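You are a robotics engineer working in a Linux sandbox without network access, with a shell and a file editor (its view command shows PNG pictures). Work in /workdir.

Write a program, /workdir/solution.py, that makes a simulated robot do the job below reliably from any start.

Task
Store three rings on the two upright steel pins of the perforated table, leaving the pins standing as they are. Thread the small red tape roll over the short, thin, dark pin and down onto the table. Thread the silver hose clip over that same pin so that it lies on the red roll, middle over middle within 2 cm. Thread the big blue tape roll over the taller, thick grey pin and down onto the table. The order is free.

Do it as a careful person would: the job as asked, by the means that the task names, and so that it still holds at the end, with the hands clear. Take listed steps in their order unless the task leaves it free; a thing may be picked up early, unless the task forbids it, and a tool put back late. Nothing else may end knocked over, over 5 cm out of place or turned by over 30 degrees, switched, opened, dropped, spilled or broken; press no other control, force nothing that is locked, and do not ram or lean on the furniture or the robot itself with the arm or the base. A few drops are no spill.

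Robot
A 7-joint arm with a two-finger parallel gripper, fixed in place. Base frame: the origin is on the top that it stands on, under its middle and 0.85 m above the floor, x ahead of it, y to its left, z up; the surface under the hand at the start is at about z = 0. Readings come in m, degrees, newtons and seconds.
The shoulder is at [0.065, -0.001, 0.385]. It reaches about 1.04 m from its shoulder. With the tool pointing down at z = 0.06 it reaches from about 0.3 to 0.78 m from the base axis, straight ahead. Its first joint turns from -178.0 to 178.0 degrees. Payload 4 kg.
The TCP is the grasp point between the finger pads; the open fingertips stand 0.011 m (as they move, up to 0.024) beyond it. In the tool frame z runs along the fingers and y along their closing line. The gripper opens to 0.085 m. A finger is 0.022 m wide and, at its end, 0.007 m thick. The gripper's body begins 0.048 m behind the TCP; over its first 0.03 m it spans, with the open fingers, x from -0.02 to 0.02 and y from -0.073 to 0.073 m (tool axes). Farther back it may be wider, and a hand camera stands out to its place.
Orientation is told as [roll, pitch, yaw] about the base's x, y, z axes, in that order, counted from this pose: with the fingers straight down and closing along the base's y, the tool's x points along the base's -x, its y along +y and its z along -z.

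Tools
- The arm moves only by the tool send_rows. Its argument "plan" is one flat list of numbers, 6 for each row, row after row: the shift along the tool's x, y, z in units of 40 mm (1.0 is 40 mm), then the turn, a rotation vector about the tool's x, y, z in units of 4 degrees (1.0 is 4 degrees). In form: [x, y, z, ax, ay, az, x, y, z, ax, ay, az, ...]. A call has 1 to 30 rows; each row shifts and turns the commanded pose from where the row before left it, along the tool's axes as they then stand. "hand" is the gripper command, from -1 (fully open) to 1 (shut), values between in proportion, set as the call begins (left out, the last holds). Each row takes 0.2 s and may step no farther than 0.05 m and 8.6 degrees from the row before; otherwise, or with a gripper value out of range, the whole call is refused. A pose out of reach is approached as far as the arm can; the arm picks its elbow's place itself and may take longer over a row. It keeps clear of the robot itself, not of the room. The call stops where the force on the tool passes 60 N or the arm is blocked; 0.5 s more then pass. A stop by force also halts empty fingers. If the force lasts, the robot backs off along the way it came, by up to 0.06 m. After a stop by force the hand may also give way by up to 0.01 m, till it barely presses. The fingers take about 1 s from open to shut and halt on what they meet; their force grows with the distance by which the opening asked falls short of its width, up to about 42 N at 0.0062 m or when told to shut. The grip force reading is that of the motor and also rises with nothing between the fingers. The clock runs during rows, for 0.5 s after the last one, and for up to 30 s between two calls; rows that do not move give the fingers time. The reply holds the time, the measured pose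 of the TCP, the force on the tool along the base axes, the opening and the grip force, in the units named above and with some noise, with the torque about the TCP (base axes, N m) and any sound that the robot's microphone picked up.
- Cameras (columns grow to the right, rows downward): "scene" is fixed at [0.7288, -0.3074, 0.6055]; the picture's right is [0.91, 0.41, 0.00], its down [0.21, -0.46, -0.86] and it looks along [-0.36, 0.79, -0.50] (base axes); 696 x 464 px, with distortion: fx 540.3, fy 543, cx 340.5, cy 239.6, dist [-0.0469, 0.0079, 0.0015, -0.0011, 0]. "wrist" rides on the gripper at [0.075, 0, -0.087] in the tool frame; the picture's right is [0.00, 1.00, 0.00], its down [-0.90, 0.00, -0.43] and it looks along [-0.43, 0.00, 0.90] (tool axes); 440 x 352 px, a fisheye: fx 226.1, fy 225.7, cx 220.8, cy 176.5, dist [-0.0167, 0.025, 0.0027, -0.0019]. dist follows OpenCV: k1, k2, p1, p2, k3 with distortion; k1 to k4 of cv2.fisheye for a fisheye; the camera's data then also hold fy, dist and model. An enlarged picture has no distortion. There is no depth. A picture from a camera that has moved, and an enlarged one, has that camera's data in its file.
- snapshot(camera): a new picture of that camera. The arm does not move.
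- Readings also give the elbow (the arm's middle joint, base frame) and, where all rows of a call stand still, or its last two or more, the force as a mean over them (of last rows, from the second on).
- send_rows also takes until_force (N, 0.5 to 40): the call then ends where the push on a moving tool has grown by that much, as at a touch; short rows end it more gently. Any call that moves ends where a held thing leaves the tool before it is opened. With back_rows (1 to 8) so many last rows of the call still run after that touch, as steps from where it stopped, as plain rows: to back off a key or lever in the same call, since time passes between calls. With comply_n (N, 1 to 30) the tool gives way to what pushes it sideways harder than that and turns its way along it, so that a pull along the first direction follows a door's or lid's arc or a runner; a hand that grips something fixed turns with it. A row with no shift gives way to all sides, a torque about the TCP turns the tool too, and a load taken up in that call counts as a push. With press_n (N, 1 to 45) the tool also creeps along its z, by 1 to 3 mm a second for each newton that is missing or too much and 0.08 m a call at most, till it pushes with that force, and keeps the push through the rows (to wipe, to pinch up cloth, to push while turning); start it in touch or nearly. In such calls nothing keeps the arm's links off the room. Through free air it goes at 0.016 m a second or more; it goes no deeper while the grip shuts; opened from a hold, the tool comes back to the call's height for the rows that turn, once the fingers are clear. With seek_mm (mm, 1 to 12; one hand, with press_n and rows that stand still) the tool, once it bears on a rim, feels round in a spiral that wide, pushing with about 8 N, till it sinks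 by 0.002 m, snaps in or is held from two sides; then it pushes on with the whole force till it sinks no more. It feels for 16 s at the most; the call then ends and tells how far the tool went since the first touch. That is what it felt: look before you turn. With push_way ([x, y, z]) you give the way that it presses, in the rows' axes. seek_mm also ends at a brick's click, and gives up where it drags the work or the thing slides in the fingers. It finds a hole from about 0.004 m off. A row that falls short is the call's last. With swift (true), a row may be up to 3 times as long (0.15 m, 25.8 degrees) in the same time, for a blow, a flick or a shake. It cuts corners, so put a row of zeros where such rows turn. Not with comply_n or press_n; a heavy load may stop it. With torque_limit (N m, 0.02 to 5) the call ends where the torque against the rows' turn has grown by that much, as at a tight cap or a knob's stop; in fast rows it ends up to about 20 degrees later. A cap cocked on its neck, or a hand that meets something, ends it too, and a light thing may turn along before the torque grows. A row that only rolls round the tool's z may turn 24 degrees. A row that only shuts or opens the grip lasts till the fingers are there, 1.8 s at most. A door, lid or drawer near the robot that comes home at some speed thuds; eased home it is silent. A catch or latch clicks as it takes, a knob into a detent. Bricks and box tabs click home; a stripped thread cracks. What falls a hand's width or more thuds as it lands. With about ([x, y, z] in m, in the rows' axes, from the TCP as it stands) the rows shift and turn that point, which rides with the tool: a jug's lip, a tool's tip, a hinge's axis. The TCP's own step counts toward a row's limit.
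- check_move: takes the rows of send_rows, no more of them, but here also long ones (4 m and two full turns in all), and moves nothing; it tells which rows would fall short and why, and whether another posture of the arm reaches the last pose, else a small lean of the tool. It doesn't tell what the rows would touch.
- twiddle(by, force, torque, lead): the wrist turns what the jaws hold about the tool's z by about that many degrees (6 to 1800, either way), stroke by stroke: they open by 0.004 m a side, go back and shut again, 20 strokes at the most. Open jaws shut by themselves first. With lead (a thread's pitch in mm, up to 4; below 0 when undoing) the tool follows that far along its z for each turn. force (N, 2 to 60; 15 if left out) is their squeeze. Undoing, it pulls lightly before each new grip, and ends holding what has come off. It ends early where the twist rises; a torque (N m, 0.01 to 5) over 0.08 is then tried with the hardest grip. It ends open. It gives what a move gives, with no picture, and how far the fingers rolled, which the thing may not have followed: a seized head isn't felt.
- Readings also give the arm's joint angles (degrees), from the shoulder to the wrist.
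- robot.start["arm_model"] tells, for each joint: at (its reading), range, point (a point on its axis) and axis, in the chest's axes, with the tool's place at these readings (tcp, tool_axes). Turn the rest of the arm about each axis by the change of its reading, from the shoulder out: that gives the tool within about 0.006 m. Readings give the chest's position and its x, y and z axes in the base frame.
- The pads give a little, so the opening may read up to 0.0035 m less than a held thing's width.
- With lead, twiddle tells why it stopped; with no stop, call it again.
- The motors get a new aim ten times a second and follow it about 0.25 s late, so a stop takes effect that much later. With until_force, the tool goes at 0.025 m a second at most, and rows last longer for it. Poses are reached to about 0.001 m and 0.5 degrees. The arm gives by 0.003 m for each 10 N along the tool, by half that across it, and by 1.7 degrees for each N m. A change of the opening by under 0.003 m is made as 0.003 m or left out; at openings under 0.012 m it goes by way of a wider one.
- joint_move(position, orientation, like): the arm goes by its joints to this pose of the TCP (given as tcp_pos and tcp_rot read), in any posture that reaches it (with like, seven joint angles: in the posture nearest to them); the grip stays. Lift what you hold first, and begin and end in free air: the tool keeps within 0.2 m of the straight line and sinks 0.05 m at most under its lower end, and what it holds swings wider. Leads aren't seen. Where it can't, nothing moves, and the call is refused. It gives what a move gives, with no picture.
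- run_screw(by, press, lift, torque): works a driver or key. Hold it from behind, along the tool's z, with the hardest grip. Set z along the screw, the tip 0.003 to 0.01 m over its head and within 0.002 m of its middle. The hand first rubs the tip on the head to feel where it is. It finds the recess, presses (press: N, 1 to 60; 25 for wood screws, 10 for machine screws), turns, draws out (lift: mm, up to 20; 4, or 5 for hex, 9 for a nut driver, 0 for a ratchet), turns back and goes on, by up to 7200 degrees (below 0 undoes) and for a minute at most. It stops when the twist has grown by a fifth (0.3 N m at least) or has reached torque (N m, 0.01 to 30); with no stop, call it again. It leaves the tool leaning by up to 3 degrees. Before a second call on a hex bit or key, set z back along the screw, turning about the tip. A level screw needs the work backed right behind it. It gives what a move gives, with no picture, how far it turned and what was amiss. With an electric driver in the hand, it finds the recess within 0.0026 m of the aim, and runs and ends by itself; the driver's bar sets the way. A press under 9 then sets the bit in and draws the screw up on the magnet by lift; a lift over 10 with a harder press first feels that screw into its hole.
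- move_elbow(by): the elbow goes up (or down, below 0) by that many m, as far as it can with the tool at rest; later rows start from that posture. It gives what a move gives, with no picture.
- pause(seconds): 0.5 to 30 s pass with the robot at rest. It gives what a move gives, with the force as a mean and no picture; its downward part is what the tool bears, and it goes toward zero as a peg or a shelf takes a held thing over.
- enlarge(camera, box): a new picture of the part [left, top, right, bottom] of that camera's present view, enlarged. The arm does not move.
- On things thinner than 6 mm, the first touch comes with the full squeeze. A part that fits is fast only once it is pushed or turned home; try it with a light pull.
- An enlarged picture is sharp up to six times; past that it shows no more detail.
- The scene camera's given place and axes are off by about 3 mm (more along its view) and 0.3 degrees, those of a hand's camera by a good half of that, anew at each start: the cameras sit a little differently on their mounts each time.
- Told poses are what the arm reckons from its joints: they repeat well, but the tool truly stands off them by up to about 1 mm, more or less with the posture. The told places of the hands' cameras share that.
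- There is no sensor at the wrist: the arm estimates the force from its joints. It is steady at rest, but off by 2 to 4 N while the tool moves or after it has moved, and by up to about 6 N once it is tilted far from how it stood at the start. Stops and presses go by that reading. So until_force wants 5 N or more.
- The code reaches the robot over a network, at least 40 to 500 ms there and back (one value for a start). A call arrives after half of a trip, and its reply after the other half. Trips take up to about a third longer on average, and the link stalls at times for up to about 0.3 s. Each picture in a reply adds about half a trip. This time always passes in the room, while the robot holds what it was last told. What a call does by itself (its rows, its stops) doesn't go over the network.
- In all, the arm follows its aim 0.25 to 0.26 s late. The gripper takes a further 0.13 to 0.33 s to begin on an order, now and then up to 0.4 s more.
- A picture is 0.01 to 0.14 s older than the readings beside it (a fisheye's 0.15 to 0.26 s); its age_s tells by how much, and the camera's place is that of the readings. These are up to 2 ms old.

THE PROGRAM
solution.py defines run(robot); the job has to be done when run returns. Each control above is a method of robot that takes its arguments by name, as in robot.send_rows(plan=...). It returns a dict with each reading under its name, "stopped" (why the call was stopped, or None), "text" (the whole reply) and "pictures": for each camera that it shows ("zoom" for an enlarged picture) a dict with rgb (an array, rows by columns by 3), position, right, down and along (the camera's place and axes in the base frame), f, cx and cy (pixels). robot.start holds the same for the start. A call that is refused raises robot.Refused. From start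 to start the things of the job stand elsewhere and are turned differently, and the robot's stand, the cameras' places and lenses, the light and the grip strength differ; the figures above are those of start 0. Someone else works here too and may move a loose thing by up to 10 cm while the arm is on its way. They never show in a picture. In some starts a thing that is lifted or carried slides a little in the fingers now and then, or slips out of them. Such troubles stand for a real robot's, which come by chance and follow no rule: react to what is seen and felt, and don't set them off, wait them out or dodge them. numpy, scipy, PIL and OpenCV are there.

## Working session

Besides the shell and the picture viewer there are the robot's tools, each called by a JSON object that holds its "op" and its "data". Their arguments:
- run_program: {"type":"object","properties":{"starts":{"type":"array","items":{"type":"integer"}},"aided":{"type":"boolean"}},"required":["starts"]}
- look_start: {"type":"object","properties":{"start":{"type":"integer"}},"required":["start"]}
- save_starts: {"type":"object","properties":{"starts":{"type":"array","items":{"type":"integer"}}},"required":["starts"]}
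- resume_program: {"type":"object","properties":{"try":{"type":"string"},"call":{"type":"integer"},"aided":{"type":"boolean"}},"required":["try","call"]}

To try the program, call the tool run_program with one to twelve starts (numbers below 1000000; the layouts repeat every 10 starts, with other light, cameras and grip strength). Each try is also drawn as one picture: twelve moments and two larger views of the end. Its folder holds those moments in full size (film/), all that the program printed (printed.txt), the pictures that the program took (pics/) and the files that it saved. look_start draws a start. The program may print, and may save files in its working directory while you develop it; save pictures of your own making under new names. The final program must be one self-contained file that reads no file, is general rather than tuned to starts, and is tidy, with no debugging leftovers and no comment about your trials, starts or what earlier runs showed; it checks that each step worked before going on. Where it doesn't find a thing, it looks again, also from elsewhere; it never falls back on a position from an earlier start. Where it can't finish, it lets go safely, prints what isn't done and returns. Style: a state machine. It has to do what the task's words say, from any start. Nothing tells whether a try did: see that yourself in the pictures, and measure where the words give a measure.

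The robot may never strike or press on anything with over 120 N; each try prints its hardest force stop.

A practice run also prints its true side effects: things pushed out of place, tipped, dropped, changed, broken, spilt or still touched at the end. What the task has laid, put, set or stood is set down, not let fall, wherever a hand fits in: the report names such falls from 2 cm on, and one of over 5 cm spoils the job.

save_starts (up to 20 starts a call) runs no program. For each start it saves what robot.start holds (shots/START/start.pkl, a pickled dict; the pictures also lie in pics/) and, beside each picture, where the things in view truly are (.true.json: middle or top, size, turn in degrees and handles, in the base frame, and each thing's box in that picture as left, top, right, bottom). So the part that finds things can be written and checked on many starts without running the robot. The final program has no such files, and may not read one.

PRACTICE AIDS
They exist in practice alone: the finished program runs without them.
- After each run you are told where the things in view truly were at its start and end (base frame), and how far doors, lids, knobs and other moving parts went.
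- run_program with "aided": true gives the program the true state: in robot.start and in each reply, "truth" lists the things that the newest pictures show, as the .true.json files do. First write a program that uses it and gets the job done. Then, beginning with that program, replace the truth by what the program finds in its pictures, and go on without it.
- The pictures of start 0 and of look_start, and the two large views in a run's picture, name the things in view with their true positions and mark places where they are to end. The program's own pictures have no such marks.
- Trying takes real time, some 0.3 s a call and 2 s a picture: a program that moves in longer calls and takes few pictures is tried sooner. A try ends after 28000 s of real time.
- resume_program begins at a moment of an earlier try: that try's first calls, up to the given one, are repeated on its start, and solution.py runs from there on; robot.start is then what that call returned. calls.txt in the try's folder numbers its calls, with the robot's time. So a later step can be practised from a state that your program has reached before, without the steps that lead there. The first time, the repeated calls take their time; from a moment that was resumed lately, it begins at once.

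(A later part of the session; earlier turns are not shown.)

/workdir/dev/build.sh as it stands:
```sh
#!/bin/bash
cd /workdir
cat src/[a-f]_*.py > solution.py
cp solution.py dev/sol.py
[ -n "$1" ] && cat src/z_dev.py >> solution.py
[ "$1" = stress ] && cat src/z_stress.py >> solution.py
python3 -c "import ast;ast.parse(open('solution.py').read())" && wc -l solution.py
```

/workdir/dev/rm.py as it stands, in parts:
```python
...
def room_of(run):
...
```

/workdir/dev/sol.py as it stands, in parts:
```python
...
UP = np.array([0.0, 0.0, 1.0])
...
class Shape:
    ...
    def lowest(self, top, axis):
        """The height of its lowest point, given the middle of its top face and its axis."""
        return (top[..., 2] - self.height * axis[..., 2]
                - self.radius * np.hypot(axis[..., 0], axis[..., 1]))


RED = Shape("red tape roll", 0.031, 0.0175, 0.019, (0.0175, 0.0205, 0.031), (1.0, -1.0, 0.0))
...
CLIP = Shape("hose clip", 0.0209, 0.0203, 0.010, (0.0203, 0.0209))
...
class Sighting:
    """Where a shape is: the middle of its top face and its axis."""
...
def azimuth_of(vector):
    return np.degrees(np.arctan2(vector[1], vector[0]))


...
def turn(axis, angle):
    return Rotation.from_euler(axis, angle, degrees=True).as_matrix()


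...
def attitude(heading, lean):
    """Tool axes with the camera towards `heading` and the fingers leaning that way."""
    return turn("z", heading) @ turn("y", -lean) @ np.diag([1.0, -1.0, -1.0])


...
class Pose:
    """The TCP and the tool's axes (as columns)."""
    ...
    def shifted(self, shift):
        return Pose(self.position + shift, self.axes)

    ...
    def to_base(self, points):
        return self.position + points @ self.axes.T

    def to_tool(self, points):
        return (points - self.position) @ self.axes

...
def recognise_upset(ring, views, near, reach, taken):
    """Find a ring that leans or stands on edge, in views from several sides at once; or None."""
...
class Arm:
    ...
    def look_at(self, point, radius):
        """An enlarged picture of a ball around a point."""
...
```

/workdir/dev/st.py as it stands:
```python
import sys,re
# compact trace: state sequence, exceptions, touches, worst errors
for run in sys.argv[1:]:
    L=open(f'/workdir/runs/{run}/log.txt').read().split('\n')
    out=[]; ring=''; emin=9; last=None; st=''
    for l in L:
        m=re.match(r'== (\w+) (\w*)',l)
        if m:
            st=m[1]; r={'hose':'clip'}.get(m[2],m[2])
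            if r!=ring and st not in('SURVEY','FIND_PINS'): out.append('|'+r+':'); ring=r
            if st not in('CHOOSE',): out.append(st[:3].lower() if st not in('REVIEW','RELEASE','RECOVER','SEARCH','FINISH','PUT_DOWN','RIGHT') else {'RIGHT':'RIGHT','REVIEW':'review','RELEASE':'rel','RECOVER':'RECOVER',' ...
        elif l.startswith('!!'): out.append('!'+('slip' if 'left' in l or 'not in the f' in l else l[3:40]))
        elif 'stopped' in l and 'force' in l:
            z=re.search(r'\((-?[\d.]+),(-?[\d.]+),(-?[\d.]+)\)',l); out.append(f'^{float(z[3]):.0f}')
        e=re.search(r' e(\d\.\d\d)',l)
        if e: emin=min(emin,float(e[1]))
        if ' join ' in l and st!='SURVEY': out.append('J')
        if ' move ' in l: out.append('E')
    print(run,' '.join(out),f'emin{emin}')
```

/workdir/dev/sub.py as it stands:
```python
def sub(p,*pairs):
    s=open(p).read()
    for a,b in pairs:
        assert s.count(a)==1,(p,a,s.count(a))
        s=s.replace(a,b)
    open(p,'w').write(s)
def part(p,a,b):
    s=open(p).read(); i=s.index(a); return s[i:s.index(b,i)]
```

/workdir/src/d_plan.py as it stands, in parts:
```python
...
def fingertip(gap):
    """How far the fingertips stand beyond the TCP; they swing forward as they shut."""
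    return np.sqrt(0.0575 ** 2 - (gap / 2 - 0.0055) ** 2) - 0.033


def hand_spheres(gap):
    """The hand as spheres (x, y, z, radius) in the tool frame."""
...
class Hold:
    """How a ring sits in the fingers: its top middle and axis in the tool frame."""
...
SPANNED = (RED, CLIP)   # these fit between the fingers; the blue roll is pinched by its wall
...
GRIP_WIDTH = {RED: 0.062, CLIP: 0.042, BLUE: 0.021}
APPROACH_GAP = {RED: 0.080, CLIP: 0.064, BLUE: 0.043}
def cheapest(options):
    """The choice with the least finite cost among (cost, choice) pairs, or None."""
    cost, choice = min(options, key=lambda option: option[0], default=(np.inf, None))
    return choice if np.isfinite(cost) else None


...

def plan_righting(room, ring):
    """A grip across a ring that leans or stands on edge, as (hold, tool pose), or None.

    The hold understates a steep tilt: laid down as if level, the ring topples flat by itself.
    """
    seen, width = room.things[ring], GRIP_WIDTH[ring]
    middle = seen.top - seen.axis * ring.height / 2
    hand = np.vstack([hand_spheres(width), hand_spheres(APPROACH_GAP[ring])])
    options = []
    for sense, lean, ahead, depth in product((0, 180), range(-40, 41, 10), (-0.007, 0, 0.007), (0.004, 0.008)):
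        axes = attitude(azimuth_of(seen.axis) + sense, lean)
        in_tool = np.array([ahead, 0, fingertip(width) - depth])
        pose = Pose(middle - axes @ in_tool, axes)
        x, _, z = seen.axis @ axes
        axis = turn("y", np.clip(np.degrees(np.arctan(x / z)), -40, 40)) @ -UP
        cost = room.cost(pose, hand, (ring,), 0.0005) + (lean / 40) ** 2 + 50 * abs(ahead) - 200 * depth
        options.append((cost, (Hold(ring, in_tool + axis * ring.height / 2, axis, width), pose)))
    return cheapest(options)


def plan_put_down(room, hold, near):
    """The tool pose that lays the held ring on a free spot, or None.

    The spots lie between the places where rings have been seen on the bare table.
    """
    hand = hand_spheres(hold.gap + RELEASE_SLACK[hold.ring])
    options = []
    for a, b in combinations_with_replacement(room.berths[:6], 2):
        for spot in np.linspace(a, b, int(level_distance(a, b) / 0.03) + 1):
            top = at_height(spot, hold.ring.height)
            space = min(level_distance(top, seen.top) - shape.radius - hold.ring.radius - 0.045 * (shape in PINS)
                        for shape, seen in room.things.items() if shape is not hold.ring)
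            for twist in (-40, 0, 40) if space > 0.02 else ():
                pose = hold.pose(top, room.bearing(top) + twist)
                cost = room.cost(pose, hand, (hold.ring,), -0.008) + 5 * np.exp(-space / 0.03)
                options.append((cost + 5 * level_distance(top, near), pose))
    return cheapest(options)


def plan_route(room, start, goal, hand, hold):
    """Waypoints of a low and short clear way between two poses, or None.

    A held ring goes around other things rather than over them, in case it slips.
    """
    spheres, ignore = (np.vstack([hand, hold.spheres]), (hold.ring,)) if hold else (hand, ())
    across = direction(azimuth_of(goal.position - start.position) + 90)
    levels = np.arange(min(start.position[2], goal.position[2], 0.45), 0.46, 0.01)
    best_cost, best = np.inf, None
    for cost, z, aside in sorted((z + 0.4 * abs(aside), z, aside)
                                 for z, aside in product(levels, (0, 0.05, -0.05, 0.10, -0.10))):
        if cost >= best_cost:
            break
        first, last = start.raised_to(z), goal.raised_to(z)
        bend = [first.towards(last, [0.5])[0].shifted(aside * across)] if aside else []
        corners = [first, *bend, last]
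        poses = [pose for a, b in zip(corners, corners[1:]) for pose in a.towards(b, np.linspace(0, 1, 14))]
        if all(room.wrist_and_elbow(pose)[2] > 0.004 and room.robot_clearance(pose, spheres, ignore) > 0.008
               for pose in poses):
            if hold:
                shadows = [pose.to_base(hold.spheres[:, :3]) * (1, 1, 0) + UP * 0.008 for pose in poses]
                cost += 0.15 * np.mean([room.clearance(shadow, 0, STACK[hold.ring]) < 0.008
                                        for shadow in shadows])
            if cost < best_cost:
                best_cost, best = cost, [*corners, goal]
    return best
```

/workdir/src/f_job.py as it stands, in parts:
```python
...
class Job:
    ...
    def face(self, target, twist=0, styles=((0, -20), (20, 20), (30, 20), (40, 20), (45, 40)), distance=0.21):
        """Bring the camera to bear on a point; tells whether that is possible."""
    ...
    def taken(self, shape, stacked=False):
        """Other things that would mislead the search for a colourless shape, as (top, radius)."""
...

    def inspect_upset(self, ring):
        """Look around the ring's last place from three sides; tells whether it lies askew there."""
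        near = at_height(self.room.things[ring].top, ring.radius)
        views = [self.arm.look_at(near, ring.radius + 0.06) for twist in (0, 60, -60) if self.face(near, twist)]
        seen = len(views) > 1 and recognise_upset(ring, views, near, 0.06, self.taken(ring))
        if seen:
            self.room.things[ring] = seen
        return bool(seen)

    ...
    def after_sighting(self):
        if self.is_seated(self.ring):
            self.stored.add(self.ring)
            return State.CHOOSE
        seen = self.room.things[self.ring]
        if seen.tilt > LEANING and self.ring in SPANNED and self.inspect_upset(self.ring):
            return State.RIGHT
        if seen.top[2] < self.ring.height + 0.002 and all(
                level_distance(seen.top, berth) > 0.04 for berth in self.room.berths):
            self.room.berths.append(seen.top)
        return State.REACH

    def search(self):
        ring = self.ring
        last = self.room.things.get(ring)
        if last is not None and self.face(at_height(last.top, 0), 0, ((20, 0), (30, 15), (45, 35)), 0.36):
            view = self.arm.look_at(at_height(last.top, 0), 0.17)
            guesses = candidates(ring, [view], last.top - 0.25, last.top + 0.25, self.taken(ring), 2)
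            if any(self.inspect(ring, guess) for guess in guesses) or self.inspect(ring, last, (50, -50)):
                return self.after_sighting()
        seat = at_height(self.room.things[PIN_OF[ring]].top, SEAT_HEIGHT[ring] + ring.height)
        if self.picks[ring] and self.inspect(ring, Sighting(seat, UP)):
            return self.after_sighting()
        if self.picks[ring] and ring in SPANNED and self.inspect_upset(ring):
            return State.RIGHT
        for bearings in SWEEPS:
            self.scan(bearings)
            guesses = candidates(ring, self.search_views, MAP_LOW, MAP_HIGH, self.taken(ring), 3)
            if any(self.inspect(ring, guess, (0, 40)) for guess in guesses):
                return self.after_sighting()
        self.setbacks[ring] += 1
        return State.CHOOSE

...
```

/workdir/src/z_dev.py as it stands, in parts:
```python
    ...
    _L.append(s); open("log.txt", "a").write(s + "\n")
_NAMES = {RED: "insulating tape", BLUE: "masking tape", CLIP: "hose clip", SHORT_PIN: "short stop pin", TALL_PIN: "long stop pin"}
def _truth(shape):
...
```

```bash
cd /workdir; python3 dev/st.py 015_start{48,49,50,51,52,53} | sed -e 's/ E / /g;s/ E / /g;s/ E / /g;s/ !slip RECOVER//g;s/loc rea gri car/p/g' | cut -c1-520; for r in 49 50 52 53; do echo; grep -A0 -B8 "recognise_upset" runs/015_start$r/log.txt | grep -E "fit|upset" | awk '/fit/{match($0,/ s0\.[0-9]+/); s=substr($0,RSTART+2,4); if(s>b){b=s;l=$0}} /upset/{print l; print $0; b=0}' | sed 's/hose clip//' | cut -c1-130 | head -8; done
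```

```text
015_start48 sur fin |red: p !INJECT 37 p !INJECT 18 p thr sea ^23 rel loc |clip: p !INJECT 30 loc SEARCH rea gri car !INJECT 15 loc SEARCH RIGHT PUTDOWN ^42 p !INJECT 30 loc J J J J rea |blue: p thr sea ^32 rel loc |clip: loc SEARCH rea gri car !INJECT 15 loc RIGHT PUTDOWN ^24 p !INJECT 21 loc rea loc SEARCH rea gri car thr sea ^45 rel loc review end emin0.39
015_start49 sur fin |red: loc rea gri ^45 p !INJECT 28 loc !Stuck a pose is out of reach RECOVER J loc SEARCH RIGHT PUTDOWN ^40 loc SEARCH RIGHT PUTDOWN ^42 loc SEARCH RIGHT PUTDOWN ^41 loc SEARCH RIGHT PUTDOWN ^48 loc SEARCH RIGHT PUTDOWN ^40 loc SEARCH RIGHT PUTDOWN ^41 loc SEARCH RIGHT PUTDOWN ^41 loc SEARCH RIGHT PUTDOWN ^40 loc SEARCH RIGHT PUTDOWN ^41 loc SEARCH RIGHT PUTDOWN ^35 p !INJECT 26 loc SEARCH J J J J RIGHT PUTDOWN ^38 p thr sea ^22 rel loc |clip: p !INJECT 36 loc SEARCH rea gri car !INJECT 13 loc |
015_start50 sur fin |red: p !INJECT 10 loc SEARCH RIGHT PUTDOWN ^31 p !INJECT 28 p thr sea ^22 rel loc |clip: p !INJECT 17 loc SEARCH RIGHT PUTDOWN ^36 p !INJECT 22 loc SEARCH rea gri car !INJECT 32 p !INJECT 27 loc SEARCH RIGHT PUTDOWN ^44 loc SEARCH RIGHT PUTDOWN ^44 loc SEARCH RIGHT PUTDOWN ^46 loc RIGHT PUTDOWN ^44 loc SEARCH RIGHT PUTDOWN ^44 loc SEARCH RIGHT PUTDOWN ^43 loc SEARCH RIGHT PUTDOWN ^45 loc SEARCH RIGHT PUTDOWN ^45 loc SEARCH RIGHT PUTDOWN ^43 loc SEARCH RIGHT PUTDOWN ^45 loc SEARCH RIGHT PUTDOWN 
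015_start51 sur fin |red: p !INJECT 39 p !Stuck a pose is out of reach RECOVER car car thr sea ^32 rel loc |clip: p !INJECT 12 loc SEARCH RIGHT ^79 loc RIGHT PUTDOWN ^37 p loc rea |blue: loc SEARCH rea gri car thr sea ^32 rel loc |clip: loc SEARCH rea gri car !INJECT 11 loc review end emin0.43
015_start52 sur fin |red: loc rea loc SEARCH rea gri car !INJECT 14 loc !Stuck a pose is out of reach RECOVER J loc SEARCH J J J J RIGHT PUTDOWN ^43 p !INJECT 45 p thr sea ^22 rel loc |clip: p !INJECT 33 p !INJECT 17 loc SEARCH rea gri car !INJECT 14 loc SEARCH J J J J |blue: p thr sea ^33 rel loc |clip: loc SEARCH J J J J RIGHT PUTDOWN ^47 loc SEARCH RIGHT PUTDOWN ^48 loc SEARCH RIGHT PUTDOWN ^46 loc SEARCH RIGHT PUTDOWN ^42 loc SEARCH RIGHT PUTDOWN ^47 loc SEARCH RIGHT PUTDOWN ^46 loc SEARCH RIGHT PUTDOWN ^45 loc
015_start53 sur fin |red: loc rea loc SEARCH rea gri car !INJECT 29 p !INJECT 14 p thr sea ^22 rel loc |clip: p !INJECT 32 p !INJECT 31 loc SEARCH rea gri car !INJECT 18 loc SEARCH RIGHT PUTDOWN ^36 loc SEARCH RIGHT PUTDOWN ^36 loc SEARCH RIGHT PUTDOWN ^37 loc SEARCH RIGHT PUTDOWN ^36 loc SEARCH RIGHT PUTDOWN ^37 loc SEARCH RIGHT PUTDOWN ^37 loc SEARCH RIGHT PUTDOWN ^35 loc SEARCH RIGHT PUTDOWN ^36 loc SEARCH RIGHT PUTDOWN ^38 loc SEARCH RIGHT PUTDOWN ^35 loc SEARCH RIGHT PUTDOWN ^35 loc SEARCH RIGHT PUTDOWN ^36 lo

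  fit red tape roll -> [(513.8,367.0,30.4) tilt89 s0.85] TRUE (512.0,376.0,40.5) tilt90 yaw-160.0 0.9s
  recognise_upset red tape roll -> [(507.4,384.9,29.7) tilt91 s0.85] 13.2s
  fit red tape roll -> [(514.4,367.3,30.8) tilt89 s0.84] TRUE (512.0,377.0,40.5) tilt90 yaw-161.0 0.7s
  recognise_upset red tape roll -> [(514.4,367.3,30.8) tilt89 s0.84] 9.0s
  fit red tape roll -> [(507.9,385.6,29.6) tilt91 s0.84] TRUE (512.0,377.0,39.5) tilt90 yaw-161.0 0.6s
  recognise_upset red tape roll -> [(507.9,385.6,29.6) tilt91 s0.84] 10.5s
  fit red tape roll -> [(507.3,385.7,29.7) tilt91 s0.85] TRUE (512.0,377.0,39.5) tilt90 yaw-161.0 1.0s
  recognise_upset red tape roll -> [(507.3,385.7,29.7) tilt91 s0.85] 14.5s

  fit red tape roll -> [(503.4,343.4,29.1) tilt100 s0.88] TRUE (499.0,351.0,39.5) tilt100 yaw31.0 0.9s
  recognise_upset red tape roll -> [(503.1,343.1,28.6) tilt100 s0.88] 11.5s
  fit  -> [(511.0,434.4,21.3) tilt48 s0.59] TRUE (508.6,431.4,22.0) tilt50 yaw-170.0 0.6s
  recognise_upset  -> [(510.9,434.5,21.2) tilt48 s0.59] 8.5s
  fit  -> [(457.5,385.8,29.0) tilt89 s0.58] TRUE (457.0,384.1,30.0) tilt92 yaw-33.0 0.7s
  recognise_upset  -> [(457.5,385.8,29.2) tilt90 s0.58] 9.1s
  fit  -> [(456.4,386.9,27.2) tilt89 s0.56] TRUE (457.0,385.1,30.0) tilt92 yaw-33.0 0.6s
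  recognise_upset  -> [(456.7,386.8,27.7) tilt89 s0.56] 9.5s

  fit red tape roll -> [(525.0,424.6,31.8) tilt90 s0.86] TRUE (516.0,420.0,40.5) tilt90 yaw117.0 1.1s
  recognise_upset red tape roll -> [(508.0,415.8,31.3) tilt90 s0.86] 14.4s
  fit  -> [(503.6,417.7,29.5) tilt51 s0.32] TRUE (548.7,384.6,30.0) tilt92 yaw-96.0 0.9s
  recognise_upset  -> None 11.0s
  fit  -> [(540.9,386.1,31.7) tilt90 s0.54] TRUE (548.7,384.6,30.0) tilt92 yaw-96.0 0.8s
  recognise_upset  -> [(540.9,386.1,31.7) tilt90 s0.54] 11.7s
  fit  -> [(552.2,385.2,31.7) tilt90 s0.54] TRUE (549.7,385.6,30.0) tilt92 yaw-96.0 0.9s
  recognise_upset  -> [(552.2,385.2,31.7) tilt90 s0.54] 10.9s

  fit  -> [(507.9,414.9,29.6) tilt54 s0.38] TRUE (560.3,447.7,19.0) tilt144 yaw94.0 0.8s
  recognise_upset  -> None 11.3s
  fit  -> [(514.5,448.0,20.7) tilt90 s0.53] TRUE (510.9,447.2,24.0) tilt90 yaw-31.0 0.8s
  recognise_upset  -> [(514.5,448.0,20.7) tilt90 s0.53] 11.7s
  fit  -> [(514.5,447.8,20.9) tilt90 s0.62] TRUE (510.9,447.2,24.0) tilt91 yaw-30.0 0.5s
  recognise_upset  -> [(514.5,447.8,20.9) tilt90 s0.62] 8.1s
  fit  -> [(514.6,449.3,21.0) tilt93 s0.58] TRUE (511.1,448.1,24.0) tilt87 yaw-34.0 0.7s
  recognise_upset  -> [(514.6,449.3,21.0) tilt93 s0.58] 10.7s
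```

```bash
cd /workdir && for r in 49 50 52 53 48; do grep -E "plan_righting|plan_put_down" runs/015_start$r/log.txt | cut -c1-130 | sed -n 1,6p; echo; done;  grep -A22 -m1 "== RIGHT" runs/015_start49/log.txt | cut -c1-170
```

```text
  plan_righting  -> (Hold((-6.1,0.0,3.3) ax[-0.64, 0.0, -0.77] gap62.0) <(510.6,375.9,40.4) h110 l0>) 0.1s
  plan_put_down  -> None 0.0s
  plan_righting  -> (Hold((-6.1,0.0,3.3) ax[-0.64, 0.0, -0.77] gap62.0) <(511.2,376.3,41.2) h110 l0>) 0.1s
  plan_put_down  -> None 0.0s
  plan_righting  -> (Hold((-6.1,0.0,3.3) ax[-0.64, 0.0, -0.77] gap62.0) <(511.0,376.6,40.4) h109 l0>) 0.1s
  plan_put_down  -> None 0.0s

  plan_righting  -> (Hold((6.1,0.0,3.3) ax[0.64, 0.0, -0.77] gap62.0) <(497.1,352.6,40.6) h122 l10>) 0.1s
  plan_put_down  -> <(539.8,235.0,17.6) h67 l40> 0.0s
  plan_righting  -> (Hold((-3.8,0.0,10.5) ax[0.64, 0.0, -0.77] gap42.0) <(508.3,427.3,33.4) h71 l40>) 0.1s
  plan_put_down  -> <(541.0,237.7,20.5) h67 l40> 0.0s
  plan_righting  -> (Hold((10.2,0.0,10.5) ax[0.64, 0.0, -0.77] gap42.0) <(453.9,380.2,45.0) h57 l20>) 0.1s
  plan_put_down  -> None 0.0s

  plan_righting  -> (Hold((-0.9,0.0,3.3) ax[0.64, 0.0, -0.77] gap62.0) <(522.7,423.4,41.9) h28 l0>) 0.1s
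  plan_put_down  -> <(658.5,456.4,22.1) h-3 l40> 0.0s
  plan_righting  -> (Hold((-10.2,0.0,10.5) ax[-0.64, 0.0, -0.77] gap42.0) <(550.3,385.1,47.0) h-6 l10>) 0.1s
  plan_put_down  -> None 0.0s
  plan_righting  -> (Hold((-10.2,0.0,10.5) ax[-0.64, 0.0, -0.77] gap42.0) <(551.6,385.2,47.1) h-6 l10>) 0.1s
  plan_put_down  -> None 0.0s

  plan_righting  -> (Hold((-10.2,0.0,10.5) ax[-0.64, 0.0, -0.77] gap42.0) <(514.2,447.5,36.1) h60 l10>) 0.1s
  plan_put_down  -> None 0.0s
  plan_righting  -> (Hold((-10.2,0.0,10.5) ax[-0.64, 0.0, -0.77] gap42.0) <(514.2,447.3,36.2) h61 l10>) 0.1s
  plan_put_down  -> None 0.0s
  plan_righting  -> (Hold((-10.2,0.0,10.5) ax[-0.64, 0.0, -0.77] gap42.0) <(514.3,448.7,36.7) h60 l10>) 0.1s
  plan_put_down  -> None 0.1s

  plan_righting  -> (Hold((-3.8,0.0,10.5) ax[0.64, 0.0, -0.77] gap42.0) <(531.8,446.1,43.2) h48 l0>) 0.1s
  plan_put_down  -> <(596.1,236.3,20.5) h64 l40> 0.1s
  plan_righting  -> (Hold((2.9,0.0,10.3) ax[0.58, 0.0, -0.81] gap42.0) <(512.8,396.7,49.1) h-21 l0>) 0.1s
  plan_put_down  -> <(654.6,469.3,16.7) h79 l36> 0.2s

== RIGHT red tape roll t200.9 
  plan_righting  -> (Hold((-6.1,0.0,3.3) ax[-0.64, 0.0, -0.77] gap62.0) <(510.6,375.9,40.4) h110 l0>) 0.1s
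    #115 t215.5 send n1 {'hand': -0.88} (510.6,368.5,141.5) [0.0, 0.0, 159.2] F[0.3, 1.0, -1.1] gap80.0/0.2 q[52, 54, 25, 76, -25, 56, -43] e0.63  
    #116 t218.2 send n11  (510.6,370.0,127.4) [0.2, -0.1, -168.6] F[0.8, 0.7, 0.5] gap80.0/0.1 q[48, 54, 17, 76, -17, 53, -16] e0.63  
    #117 t221.0 send n11  (510.8,373.0,113.3) [-0.2, 0.1, -135.4] F[0.0, 0.7, -2.1] gap80.0/0.2 q[43, 55, 8, 76, -8, 50, 11] e0.62  
    #118 t223.8 send n11  (510.7,373.9,98.8) [0.1, -0.1, -103.2] F[-0.6, 1.0, -2.2] gap80.0/0.0 q[39, 56, 0, 75, 1, 48, 37] e0.62  
    #119 t226.6 send n11  (509.7,376.1,84.8) [0.1, -0.1, -70.6] F[-0.3, 1.4, -3.0] gap80.0/0.1 q[36, 58, -7, 75, 9, 47, 63] e0.61  
    #120 t230.1 send n15 {'until_force': 7} (510.5,375.7,40.5) [0.1, -0.1, -70.1] F[0.0, 0.8, -1.0] gap80.0/0.0 q[36, 63, -7, 75, 10, 43, 64] e0.58  
    #121 t232.0 send n1 {'hand': 1.0} (510.3,375.6,40.3) [0.0, -0.1, -70.1] F[0.5, 0.7, -0.9] gap60.0/21.8 q[36, 63, -7, 75, 10, 43, 64] e0.58  
    #122 t234.2 send n8 {'until_force': 12} (510.3,375.9,76.1) [0.1, -0.1, -70.1] F[0.4, 1.3, -2.8] gap60.0/21.9 q[36, 59, -8, 75, 10, 46, 64] e0.60  
== PUT_DOWN red tape roll t234.2 Hold((-6.1,0.0,3.3) ax[-0.64, 0.0, -0.77] gap62.0)
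  plan_put_down  -> None 0.0s
    #123 t237.5 send n17 {'until_force': 6} (510.7,375.9,40.2) [0.0, 0.1, -70.4] F[-0.6, 2.3, -1.0] gap60.0/22.0 q[36, 63, -8, 75, 10, 43, 63] e0.58 stopped in row 14: th
    #124 t238.7 send n1 {'hand': -0.69} (510.7,375.8,40.1) [0.0, 0.1, -70.4] F[-0.7, 2.2, -1.4] gap71.9/0.0 q[36, 63, -8, 75, 10, 43, 63] e0.58  
    #125 t241.1 send n9 {'until_force': 12} (510.1,375.4,85.7) [0.0, 0.2, -70.4] F[-2.0, 0.5, -1.1] gap71.9/0.0 q[35, 58, -8, 75, 10, 47, 63] e0.61  
== CHOOSE red tape roll t241.1 
== LOCATE red tape roll t241.1 
    #126 t243.4 send n8  (514.4,376.9,116.1) [-0.3, 0.1, -93.8] F[-0.3, 1.0, -1.4] gap71.9/0.1 q[38, 56, -3, 73, 3, 51, 45] e0.62  
    #127 t245.6 send n8  (519.2,377.4,146.2) [0.1, 0.1, -117.3] F[-0.4, 2.0, -1.4] gap71.9/0.0 q[40, 53, 2, 72, -2, 55, 25] e0.64  
    #128 t247.8 send n8  (523.0,378.4,175.9) [-0.2, -0.3, -140.7] F[0.4, -0.2, -0.2] gap71.9/0.1 q[43, 52, 8, 70, -7, 60, 5] e0.65  
    #129 t249.1 send n1 {'hand': -1.0} (523.0,378.5,175.9) [-0.2, -0.3, -140.6] F[0.4, -0.3, -0.2] gap85.3/0.0 q[43, 52, 8, 70, -7, 60, 5] e0.65  
    #130 enlarge [170, 104, 271, 204]
  candidates red tape roll -> ([(506.9,368.0,19.0) tilt0 s0.23]) 0.1s
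```

```bash
cd /workdir && for r in 49 51 52; do grep -B5 -A3 -m1 "out of reach" runs/015_start$r/log.txt | sed 's/F\[[^]]*\]//' | cut -c1-170; echo; done; grep -B12 -A6 -m1 "(.*,7[89]\.[0-9]).*force" runs/015_start51/log.txt | sed 's/F\[[^]]*\]//' | cut -c1-170
```

```text
== RECOVER red tape roll t139.0 Hold((-0.0,-0.2,2.6) ax[0.02, 0.0, -1.0] gap62.0)
    #84 t141.9 send n1 {'hand': -0.69} (514.4,371.6,87.3) [1.2, 1.2, -140.5]  gap71.9/0.1 q[31, 59, -16, 76, 21, 47, -15] e0.61  
    #85 t142.7 send n1 {'until_force': 12} (514.3,371.5,87.2) [1.2, 1.2, -140.5]  gap71.9/0.0 q[31, 59, -16, 76, 21, 47, -15] e0.61  
== LOCATE red tape roll t142.7 
    #86 t144.2 send n4  (504.9,369.5,112.6) [-1.0, -0.2, -140.5]  gap71.9/0.0 q[30, 56, -18, 76, 19, 51, -13] e0.62  
!! Stuck a pose is out of reach
== RECOVER red tape roll t144.2 
    #87 t144.9 send n1 {'until_force': 12} (504.9,369.5,112.4) [-1.0, -0.2, -140.5]  gap71.9/0.0 q[30, 56, -18, 76, 19, 51, -13] e0.62  
    #88 t147.9 send n12  (413.3,293.6,349.9) [0.2, 22.0, -140.3]  gap71.9/0.0 q[18, 12, -26, 110, 10, 38, -10] e0.80  

    #85 enlarge [133, 137, 309, 308]
  fit red tape roll -> [(569.5,368.0,54.0) tilt1 s0.92] TRUE (570.0,367.0,54.5) tilt180 yaw177.0 0.4s
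== CARRY red tape roll t142.2 Hold((-0.8,-0.6,4.0) ax[0.1, -0.0, -1.0] gap62.0)
    #86 t144.0 send n3  (569.8,367.3,67.7) [-0.5, 4.8, -164.7]  gap60.4/19.6 q[35, 62, -3, 70, 6, 44, -25] e0.59  
    #87 t145.9 send n6  (525.5,390.7,77.4) [0.6, 6.6, -159.4]  gap60.0/31.5 q[40, 58, -2, 78, 8, 39, -26] e0.61  
!! Stuck a pose is out of reach
== RECOVER red tape roll t145.9 Hold((-0.8,-0.6,4.0) ax[0.1, -0.0, -1.0] gap62.0)
    #88 t147.0 paus n0  (525.1,391.0,77.9) [0.5, 6.7, -159.4]  gap60.0/31.4 q[40, 58, -2, 78, 8, 38, -26] e0.61  
    #89 t148.3 send n4 {'until_force': 12} (516.0,394.4,88.4) [0.1, 5.4, -159.0]  gap60.0/31.3 q[40, 57, -3, 78, 7, 41, -26] e0.62  

== RECOVER red tape roll t141.2 Hold((1.3,-0.3,3.4) ax[0.26, -0.01, -0.97] gap62.0)
    #81 t144.0 send n1 {'hand': -0.69} (512.6,411.6,85.1) [-1.7, 15.4, 174.6]  gap72.7/0.0 q[56, 56, 14, 84, 0, 30, -54] e0.62  
    #82 t144.8 send n1 {'until_force': 12} (512.7,411.6,85.2) [-1.7, 15.5, 174.6]  gap72.7/0.1 q[56, 56, 14, 84, 0, 30, -54] e0.62  
== LOCATE red tape roll t144.8 
    #83 t147.3 send n9  (511.4,403.6,94.5) [0.2, 7.1, -161.8]  gap72.7/0.1 q[43, 56, 0, 79, 5, 39, -29] e0.62  
!! Stuck a pose is out of reach
== RECOVER red tape roll t147.3 
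    #84 t148.2 send n1 {'until_force': 12} (511.3,403.7,94.6) [0.2, 7.1, -161.8]  gap72.7/0.1 q[43, 56, 0, 79, 5, 39, -29] e0.62  
    #85 t151.6 send n14  (403.2,307.2,351.0) [0.0, 21.8, -138.3]  gap72.7/0.1 q[32, 11, -11, 110, 4, 38, -4] e0.80  
```

```bash
cd /workdir && for r in 49 51 52; do grep -B5 -A3 -m1 "out of reach" runs/015_start$r/log.txt | grep "#" | sed 's/ q\[.*//' | cut -c1-170; echo; done; sed -n 100,112p runs/015_start51/calls.txt | cut -c1-250;  grep -n "force" runs/015_start51/log.txt | grep stopped | cut -c1-200
```

```text
    #84 t141.9 send n1 {'hand': -0.69} (514.4,371.6,87.3) [1.2, 1.2, -140.5] F[-0.3, 1.9, -0.9] gap71.9/0.1
    #85 t142.7 send n1 {'until_force': 12} (514.3,371.5,87.2) [1.2, 1.2, -140.5] F[-0.4, 2.0, -0.9] gap71.9/0.0
    #86 t144.2 send n4  (504.9,369.5,112.6) [-1.0, -0.2, -140.5] F[-0.6, 1.1, -0.6] gap71.9/0.0
    #87 t144.9 send n1 {'until_force': 12} (504.9,369.5,112.4) [-1.0, -0.2, -140.5] F[-0.6, 1.2, -0.6] gap71.9/0.0
    #88 t147.9 send n12  (413.3,293.6,349.9) [0.2, 22.0, -140.3] F[2.1, 1.7, -1.4] gap71.9/0.0

    #85 enlarge [133, 137, 309, 308]
    #86 t144.0 send n3  (569.8,367.3,67.7) [-0.5, 4.8, -164.7] F[1.2, -0.6, -2.9] gap60.4/19.6
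    #87 t145.9 send n6  (525.5,390.7,77.4) [0.6, 6.6, -159.4] F[13.7, -2.2, 2.6] gap60.0/31.5
    #88 t147.0 paus n0  (525.1,391.0,77.9) [0.5, 6.7, -159.4] F[14.8, -1.2, 2.2] gap60.0/31.4
    #89 t148.3 send n4 {'until_force': 12} (516.0,394.4,88.4) [0.1, 5.4, -159.0] F[2.4, 0.2, -2.0] gap60.0/31.3

    #81 t144.0 send n1 {'hand': -0.69} (512.6,411.6,85.1) [-1.7, 15.4, 174.6] F[-0.5, -0.2, -0.7] gap72.7/0.0
    #82 t144.8 send n1 {'until_force': 12} (512.7,411.6,85.2) [-1.7, 15.5, 174.6] F[-0.6, -0.2, -0.8] gap72.7/0.1
    #83 t147.3 send n9  (511.4,403.6,94.5) [0.2, 7.1, -161.8] F[0.2, -0.8, 0.4] gap72.7/0.1
    #84 t148.2 send n1 {'until_force': 12} (511.3,403.7,94.6) [0.2, 7.1, -161.8] F[0.0, -0.7, 0.6] gap72.7/0.1
    #85 t151.6 send n14  (403.2,307.2,351.0) [0.0, 21.8, -138.3] F[-0.2, -0.9, -0.2] gap72.7/0.1

100 162.8 s send_rows
101 165.5 s send_rows
102 167.9 s send_rows
103 169.3 s send_rows
104 169.4 s enlarge
105 173.5 s send_rows
106 173.6 s enlarge
107 175.6 s send_rows
108 178.3 s send_rows
109 178.3 s enlarge
110 180.2 s send_rows
111 181.9 s send_rows
112 182.0 s enlarge
157:    #99 t161.6 send n11 {'until_force': 6} (500.7,402.0,31.7) [1.0, -3.3, -157.9] F[-0.1, 0.3, -1.5] gap60.0/31.3 q[40, 66, -5, 66, 6, 51, -24] e0.55 stopped in row 7: the force on the tool change
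253:    #147 t259.1 send n7 {'until_force': 12} (508.0,435.4,78.9) [0.1, -10.2, -105.6] F[-0.1, -0.3, -2.0] gap31.2/0.2 q[43, 70, -10, 48, 14, 72, 22] e0.53 stopped in row 7: the held thing left the t
299:    #173 t323.8 send n17 {'until_force': 6} (604.3,482.3,36.8) [0.2, 40.0, -98.0] F[2.1, -0.4, 2.8] gap41.5/32.3 q[19, 73, -20, 71, -45, 21, 101] e0.51 stopped in row 9: the force on the tool chan
397:    #222 t413.6 send n12 {'until_force': 6} (355.2,494.6,31.7) [0.7, 50.9, -157.3] F[3.1, 2.1, 2.2] gap20.8/32.2 q[85, 68, 7, 108, -60, -43, 0] e0.54 stopped in row 7: the force on the tool change
```

```bash
cd /workdir && for r in 49 52; do grep -B13 -m1 "out of reach" runs/015_start$r/log.txt | head -9| sed 's/ q\[[^]]*\]//' | cut -c1-230; echo; done
```

```text
    #80 enlarge [133, 139, 307, 308]
  fit red tape roll -> [(565.9,214.8,54.6) tilt1 s0.90] TRUE (567.0,215.0,55.5) tilt0 yaw-172.0 0.3s
== CARRY red tape roll t132.2 Hold((-0.0,-0.2,2.6) ax[0.02, 0.0, -1.0] gap62.0)
    #81 t135.8 send n13  (508.1,373.1,70.9) [0.4, 1.1, -140.4] F[-1.4, 0.3, -1.1] gap60.0/21.4 e0.60  
!! INJECT 28
    #82 t137.0 send n1 {'hand': -0.74} (508.2,373.0,70.8) [0.4, 1.1, -140.5] F[-1.4, 0.3, -0.7] gap74.5/0.1 e0.60  
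    #83 t139.0 send n1 {'hand': 1.0} (514.0,370.2,83.4) [1.3, 1.3, -140.5] F[1.5, -6.5, 18.3] gap5.5/20.0 e0.60  
!! Stuck injected, not in the fingers
== RECOVER red tape roll t139.0 Hold((-0.0,-0.2,2.6) ax[0.02, 0.0, -1.0] gap62.0)

    #77 enlarge [134, 143, 307, 310]
  fit red tape roll -> [(658.8,456.1,55.1) tilt1 s0.91] TRUE (659.0,456.0,53.5) tilt0 yaw-147.0 0.4s
== CARRY red tape roll t134.2 Hold((1.3,-0.3,3.4) ax[0.26, -0.01, -0.97] gap62.0)
    #78 t137.8 send n12  (511.0,404.4,73.3) [-0.4, 15.4, 174.6] F[-0.3, 0.4, 0.4] gap60.1/38.0 e0.61  
!! INJECT 14
    #79 t139.2 send n1 {'hand': -0.74} (511.1,404.5,73.4) [-0.4, 15.4, 174.6] F[-0.3, 0.6, 0.8] gap74.2/0.0 e0.61  
    #80 t141.2 send n1 {'hand': 1.0} (513.0,411.3,85.5) [-1.6, 15.6, 174.6] F[-0.7, 1.2, 15.5] gap0.0/28.4 e0.62  
!! Stuck injected, not in the fingers
== RECOVER red tape roll t141.2 Hold((1.3,-0.3,3.4) ax[0.26, -0.01, -0.97] gap62.0)
```

```bash
cd /workdir && python3 - <<'E'
import sys; sys.path.insert(0,'dev')
from sub import *
p='src/d_plan.py'
sub(p,(part(p,'def plan_righting','def plan_put_down'),'''def plan_righting(room, ring):
    """A grip across a ring that leans or stands on edge, as (hold, tool pose), or None.

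    The hold understates a steep tilt: laid down as if level, the ring touches the table
    with its edge and then topples flat by itself.
    """
    seen, width = room.things[ring], GRIP_WIDTH[ring]
    middle = seen.top - seen.axis * ring.height / 2
    hand = np.vstack([hand_spheres(width), hand_spheres(APPROACH_GAP[ring])])
    options = []
    for sense, lean, ahead, depth in product((0, 180), range(-40, 41, 10), (-0.007, 0, 0.007), (0.004, 0.008)):
        axes = attitude(azimuth_of(seen.axis) + sense, lean)
        in_tool = np.array([ahead, 0, fingertip(width) - depth])
        pose = Pose(middle - axes @ in_tool, axes)
        x, _, z = seen.axis @ axes
        tilt = np.degrees(np.arctan(x / z))
        stated = np.clip(tilt, -40, 40)
        sag = ring.lowest(UP * ring.height / 2, turn("y", tilt - stated) @ UP)
        axis = turn("y", stated) @ -UP
        cost = room.cost(pose, hand, (ring,), 0.0005) + (lean / 40) ** 2 + 50 * abs(ahead) - 200 * depth
        options.append((cost, (Hold(ring, in_tool + (ring.height + sag) * axis, axis, width), pose)))
    return cheapest(options)


'''),
('''    spheres, ignore = (np.vstack([hand, hold.spheres]), (hold.ring,)) if hold else (hand, ())
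''','''    spheres = np.vstack([hand, hold.spheres + (0, 0, 0, 0.003)]) if hold else hand
    ignore = (hold.ring,) if hold else ()
'''),
('''    A held ring goes around other things rather than over them, in case it slips.
''','''    A held ring gets a wider berth, in case it slides, and goes around other things rather
    than over them, in case it slips.
'''))
p='src/f_job.py'
sub(p,(part(p,'        views = [self.arm.look_at(near','        if seen:'),'''        views = [self.arm.look_at(near, ring.radius + reach) for twist in (0, 60, -60) if self.face(near, twist)]
        seen = len(views) > 1 and recognise_upset(ring, views, near, reach, self.taken(ring))
'''),
("def inspect_upset(self, ring):","def inspect_upset(self, ring, reach):"),
("in SPANNED and self.inspect_upset(self.ring):","in SPANNED and self.inspect_upset(self.ring, 0.03):"),
("in SPANNED and self.inspect_upset(ring):","in SPANNED and self.inspect_upset(ring, 0.085):"))
E
dev/build.sh stress; python3 - <<'E'
import sys,time; sys.path.insert(0,'/workdir/dev')
import os; os.chdir('/workdir')
from rm import *
np.set_printoptions(precision=3,suppress=True)
room=room_of('011_start28'); room.things[RED]=Sighting(np.array([.499,.398,.019]),UP)
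room.berths=[np.array([.56,.09,0]),np.array([.655,.478,0])]
for ring,top,az,t in ((CLIP,[.5409,.3861,.0317],170,90),(CLIP,[.5145,.448,.0207],60,90),(CLIP,[.4575,.3858,.029],57,90),(CLIP,[.511,.434,.0213],71,48),(RED,[.5074,.3849,.0297],110,91)):
    ax=turn('yz',(t,az))@UP; room.things[ring]=Sighting(np.array(top),ax)
    if ring is RED: del room.things[CLIP]
    h,p=plan_righting(room,ring); q=plan_put_down(room,h,p.position)
    s=Sighting(q.to_base(p.to_tool(np.array(top))),q.axes@p.axes.T@ax)
    if s.axis[2]<0: s=Sighting(s.top-ring.height*s.axis,-s.axis)
    print(h.top,h.axis,q.position,s.tilt,ring.lowest(s.top,s.axis), plan_route(room,p.shifted(UP*.035),q.shifted(UP*.035),hand_spheres(h.gap),h)[0].position[2])
E
python3 dev/p4.py 011_start2{3,4,5,6,7,8,9} 012_start3{0,1,2}
```

```text
1533 solution.py
[-0.002  0.     0.02 ] [-0.643  0.    -0.766] [0.573 0.083 0.024] 50.0 -0.001786061951567261 0.08107147279962851
[-0.003  0.     0.019] [-0.643  0.    -0.766] [0.573 0.083 0.023] 39.99999999999999 -0.0011697777844050985 0.09760437908342362
[0.004 0.    0.018] [ 0.643  0.    -0.766] [0.59  0.226 0.021] 29.999999999999964 -0.0006698729810778233 0.079898907942916
[-0.012  0.     0.02 ] [ 0.643  0.    -0.766] [0.595 0.236 0.033] 47.99999999999999 -0.0016543469682057076 0.08773173306146285
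[0.005 0.    0.016] [-0.643  0.    -0.766] [0.566 0.087 0.034] 48.999999999999986 -0.003267439224590194 0.0894324653066638
011_start23 | l0 tw0>0 q[ 0 30]>[ 0 47] n3 z45 0.5/0.1s | l25 tw10>50 q[ 9 33]>[49 30] n3 z55 0.6/0.1s | l50 tw43>45 q[81 41]>[91 44] n3 z85 0.5/0.2s 
011_start24 | l0 tw0>0 q[ 0 31]>[ 0 47] n3 z45 0.4/0.1s | l25 tw10>50 q[ 8 37]>[49 30] n3 z45 0.5/0.1s | l50 tw43>45 q[82 41]>[91 44] n4 z85 0.5/0.5s 
011_start25 | l0 tw0>0 q[ 0 26]>[ 0 47] n3 z55 0.4/0.1s | l30 tw-30>-50 q[-28  40]>[-62  31] n3 z45 0.5/0.0s | l50 tw43>45 q[86 41]>[91 44] n4 z85 0.5/0.5s 
011_start26 | l0 tw-10>-10 q[ 0 34]>[ 0 47] n3 z55 0.4/0.1s | l5 tw-20>-20 q[-3 45]>[-3 39] n3 z55 0.7/0.0s | l50 tw43>45 q[83 41]>[91 44] n3 z85 0.5/0.2s 
011_start27 | l0 tw0>0 q[ 0 40]>[ 0 47] n3 z45 0.4/0.0s | l10 tw0>0 q[ 0 54]>[ 0 29] n3 z55 0.3/0.0s | l50 tw43>45 q[85 41]>[91 44] n4 z85 0.3/0.3s 
011_start28 | l0 tw30>30 q[ 0 29]>[ 0 47] n3 z45 0.7/0.1s | l5 tw20>20 q[ 3 40]>[ 3 39] n3 z55 0.6/0.0s | l50 tw43>45 q[77 42]>[91 44] n3 z85 0.5/0.2s 
011_start29 | l0 tw0>0 q[ 0 35]>[ 0 47] n3 z55 0.5/0.1s | l15 tw-20>-40 q[-8 49]>[-23  29] n3 z45 0.4/0.1s | l50 tw43>45 q[84 41]>[91 44] n3 z85 0.4/0.2s 
012_start30 | l0 tw0>0 q[ 0 33]>[ 0 47] n3 z55 0.3/0.0s | l30 tw40>50 q[34 42]>[62 31] n4 z55 0.5/0.2s | l50 tw43>45 q[81 41]>[91 44] n3 z85 0.3/0.1s 
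012_start31 | l5 tw-10>-10 q[-1 42]>[-1 38] n3 z55 0.2/0.0s | l5 tw30>30 q[ 3 55]>[ 4 39] n3 z55 0.2/0.0s | l50 tw-38>-37 q[-85  37]>[-113   44] n3 z85 0.3/0.2s 
012_start32 | l5 tw-0>0 q[ 0 48]>[ 0 38] n3 z55 0.2/0.0s | l5 tw30>30 q[ 3 57]>[ 4 39] n3 z55 0.2/0.0s | l50 tw43>45 q[92 42]>[91 44] n4 z85 0.3/0.5s 
```

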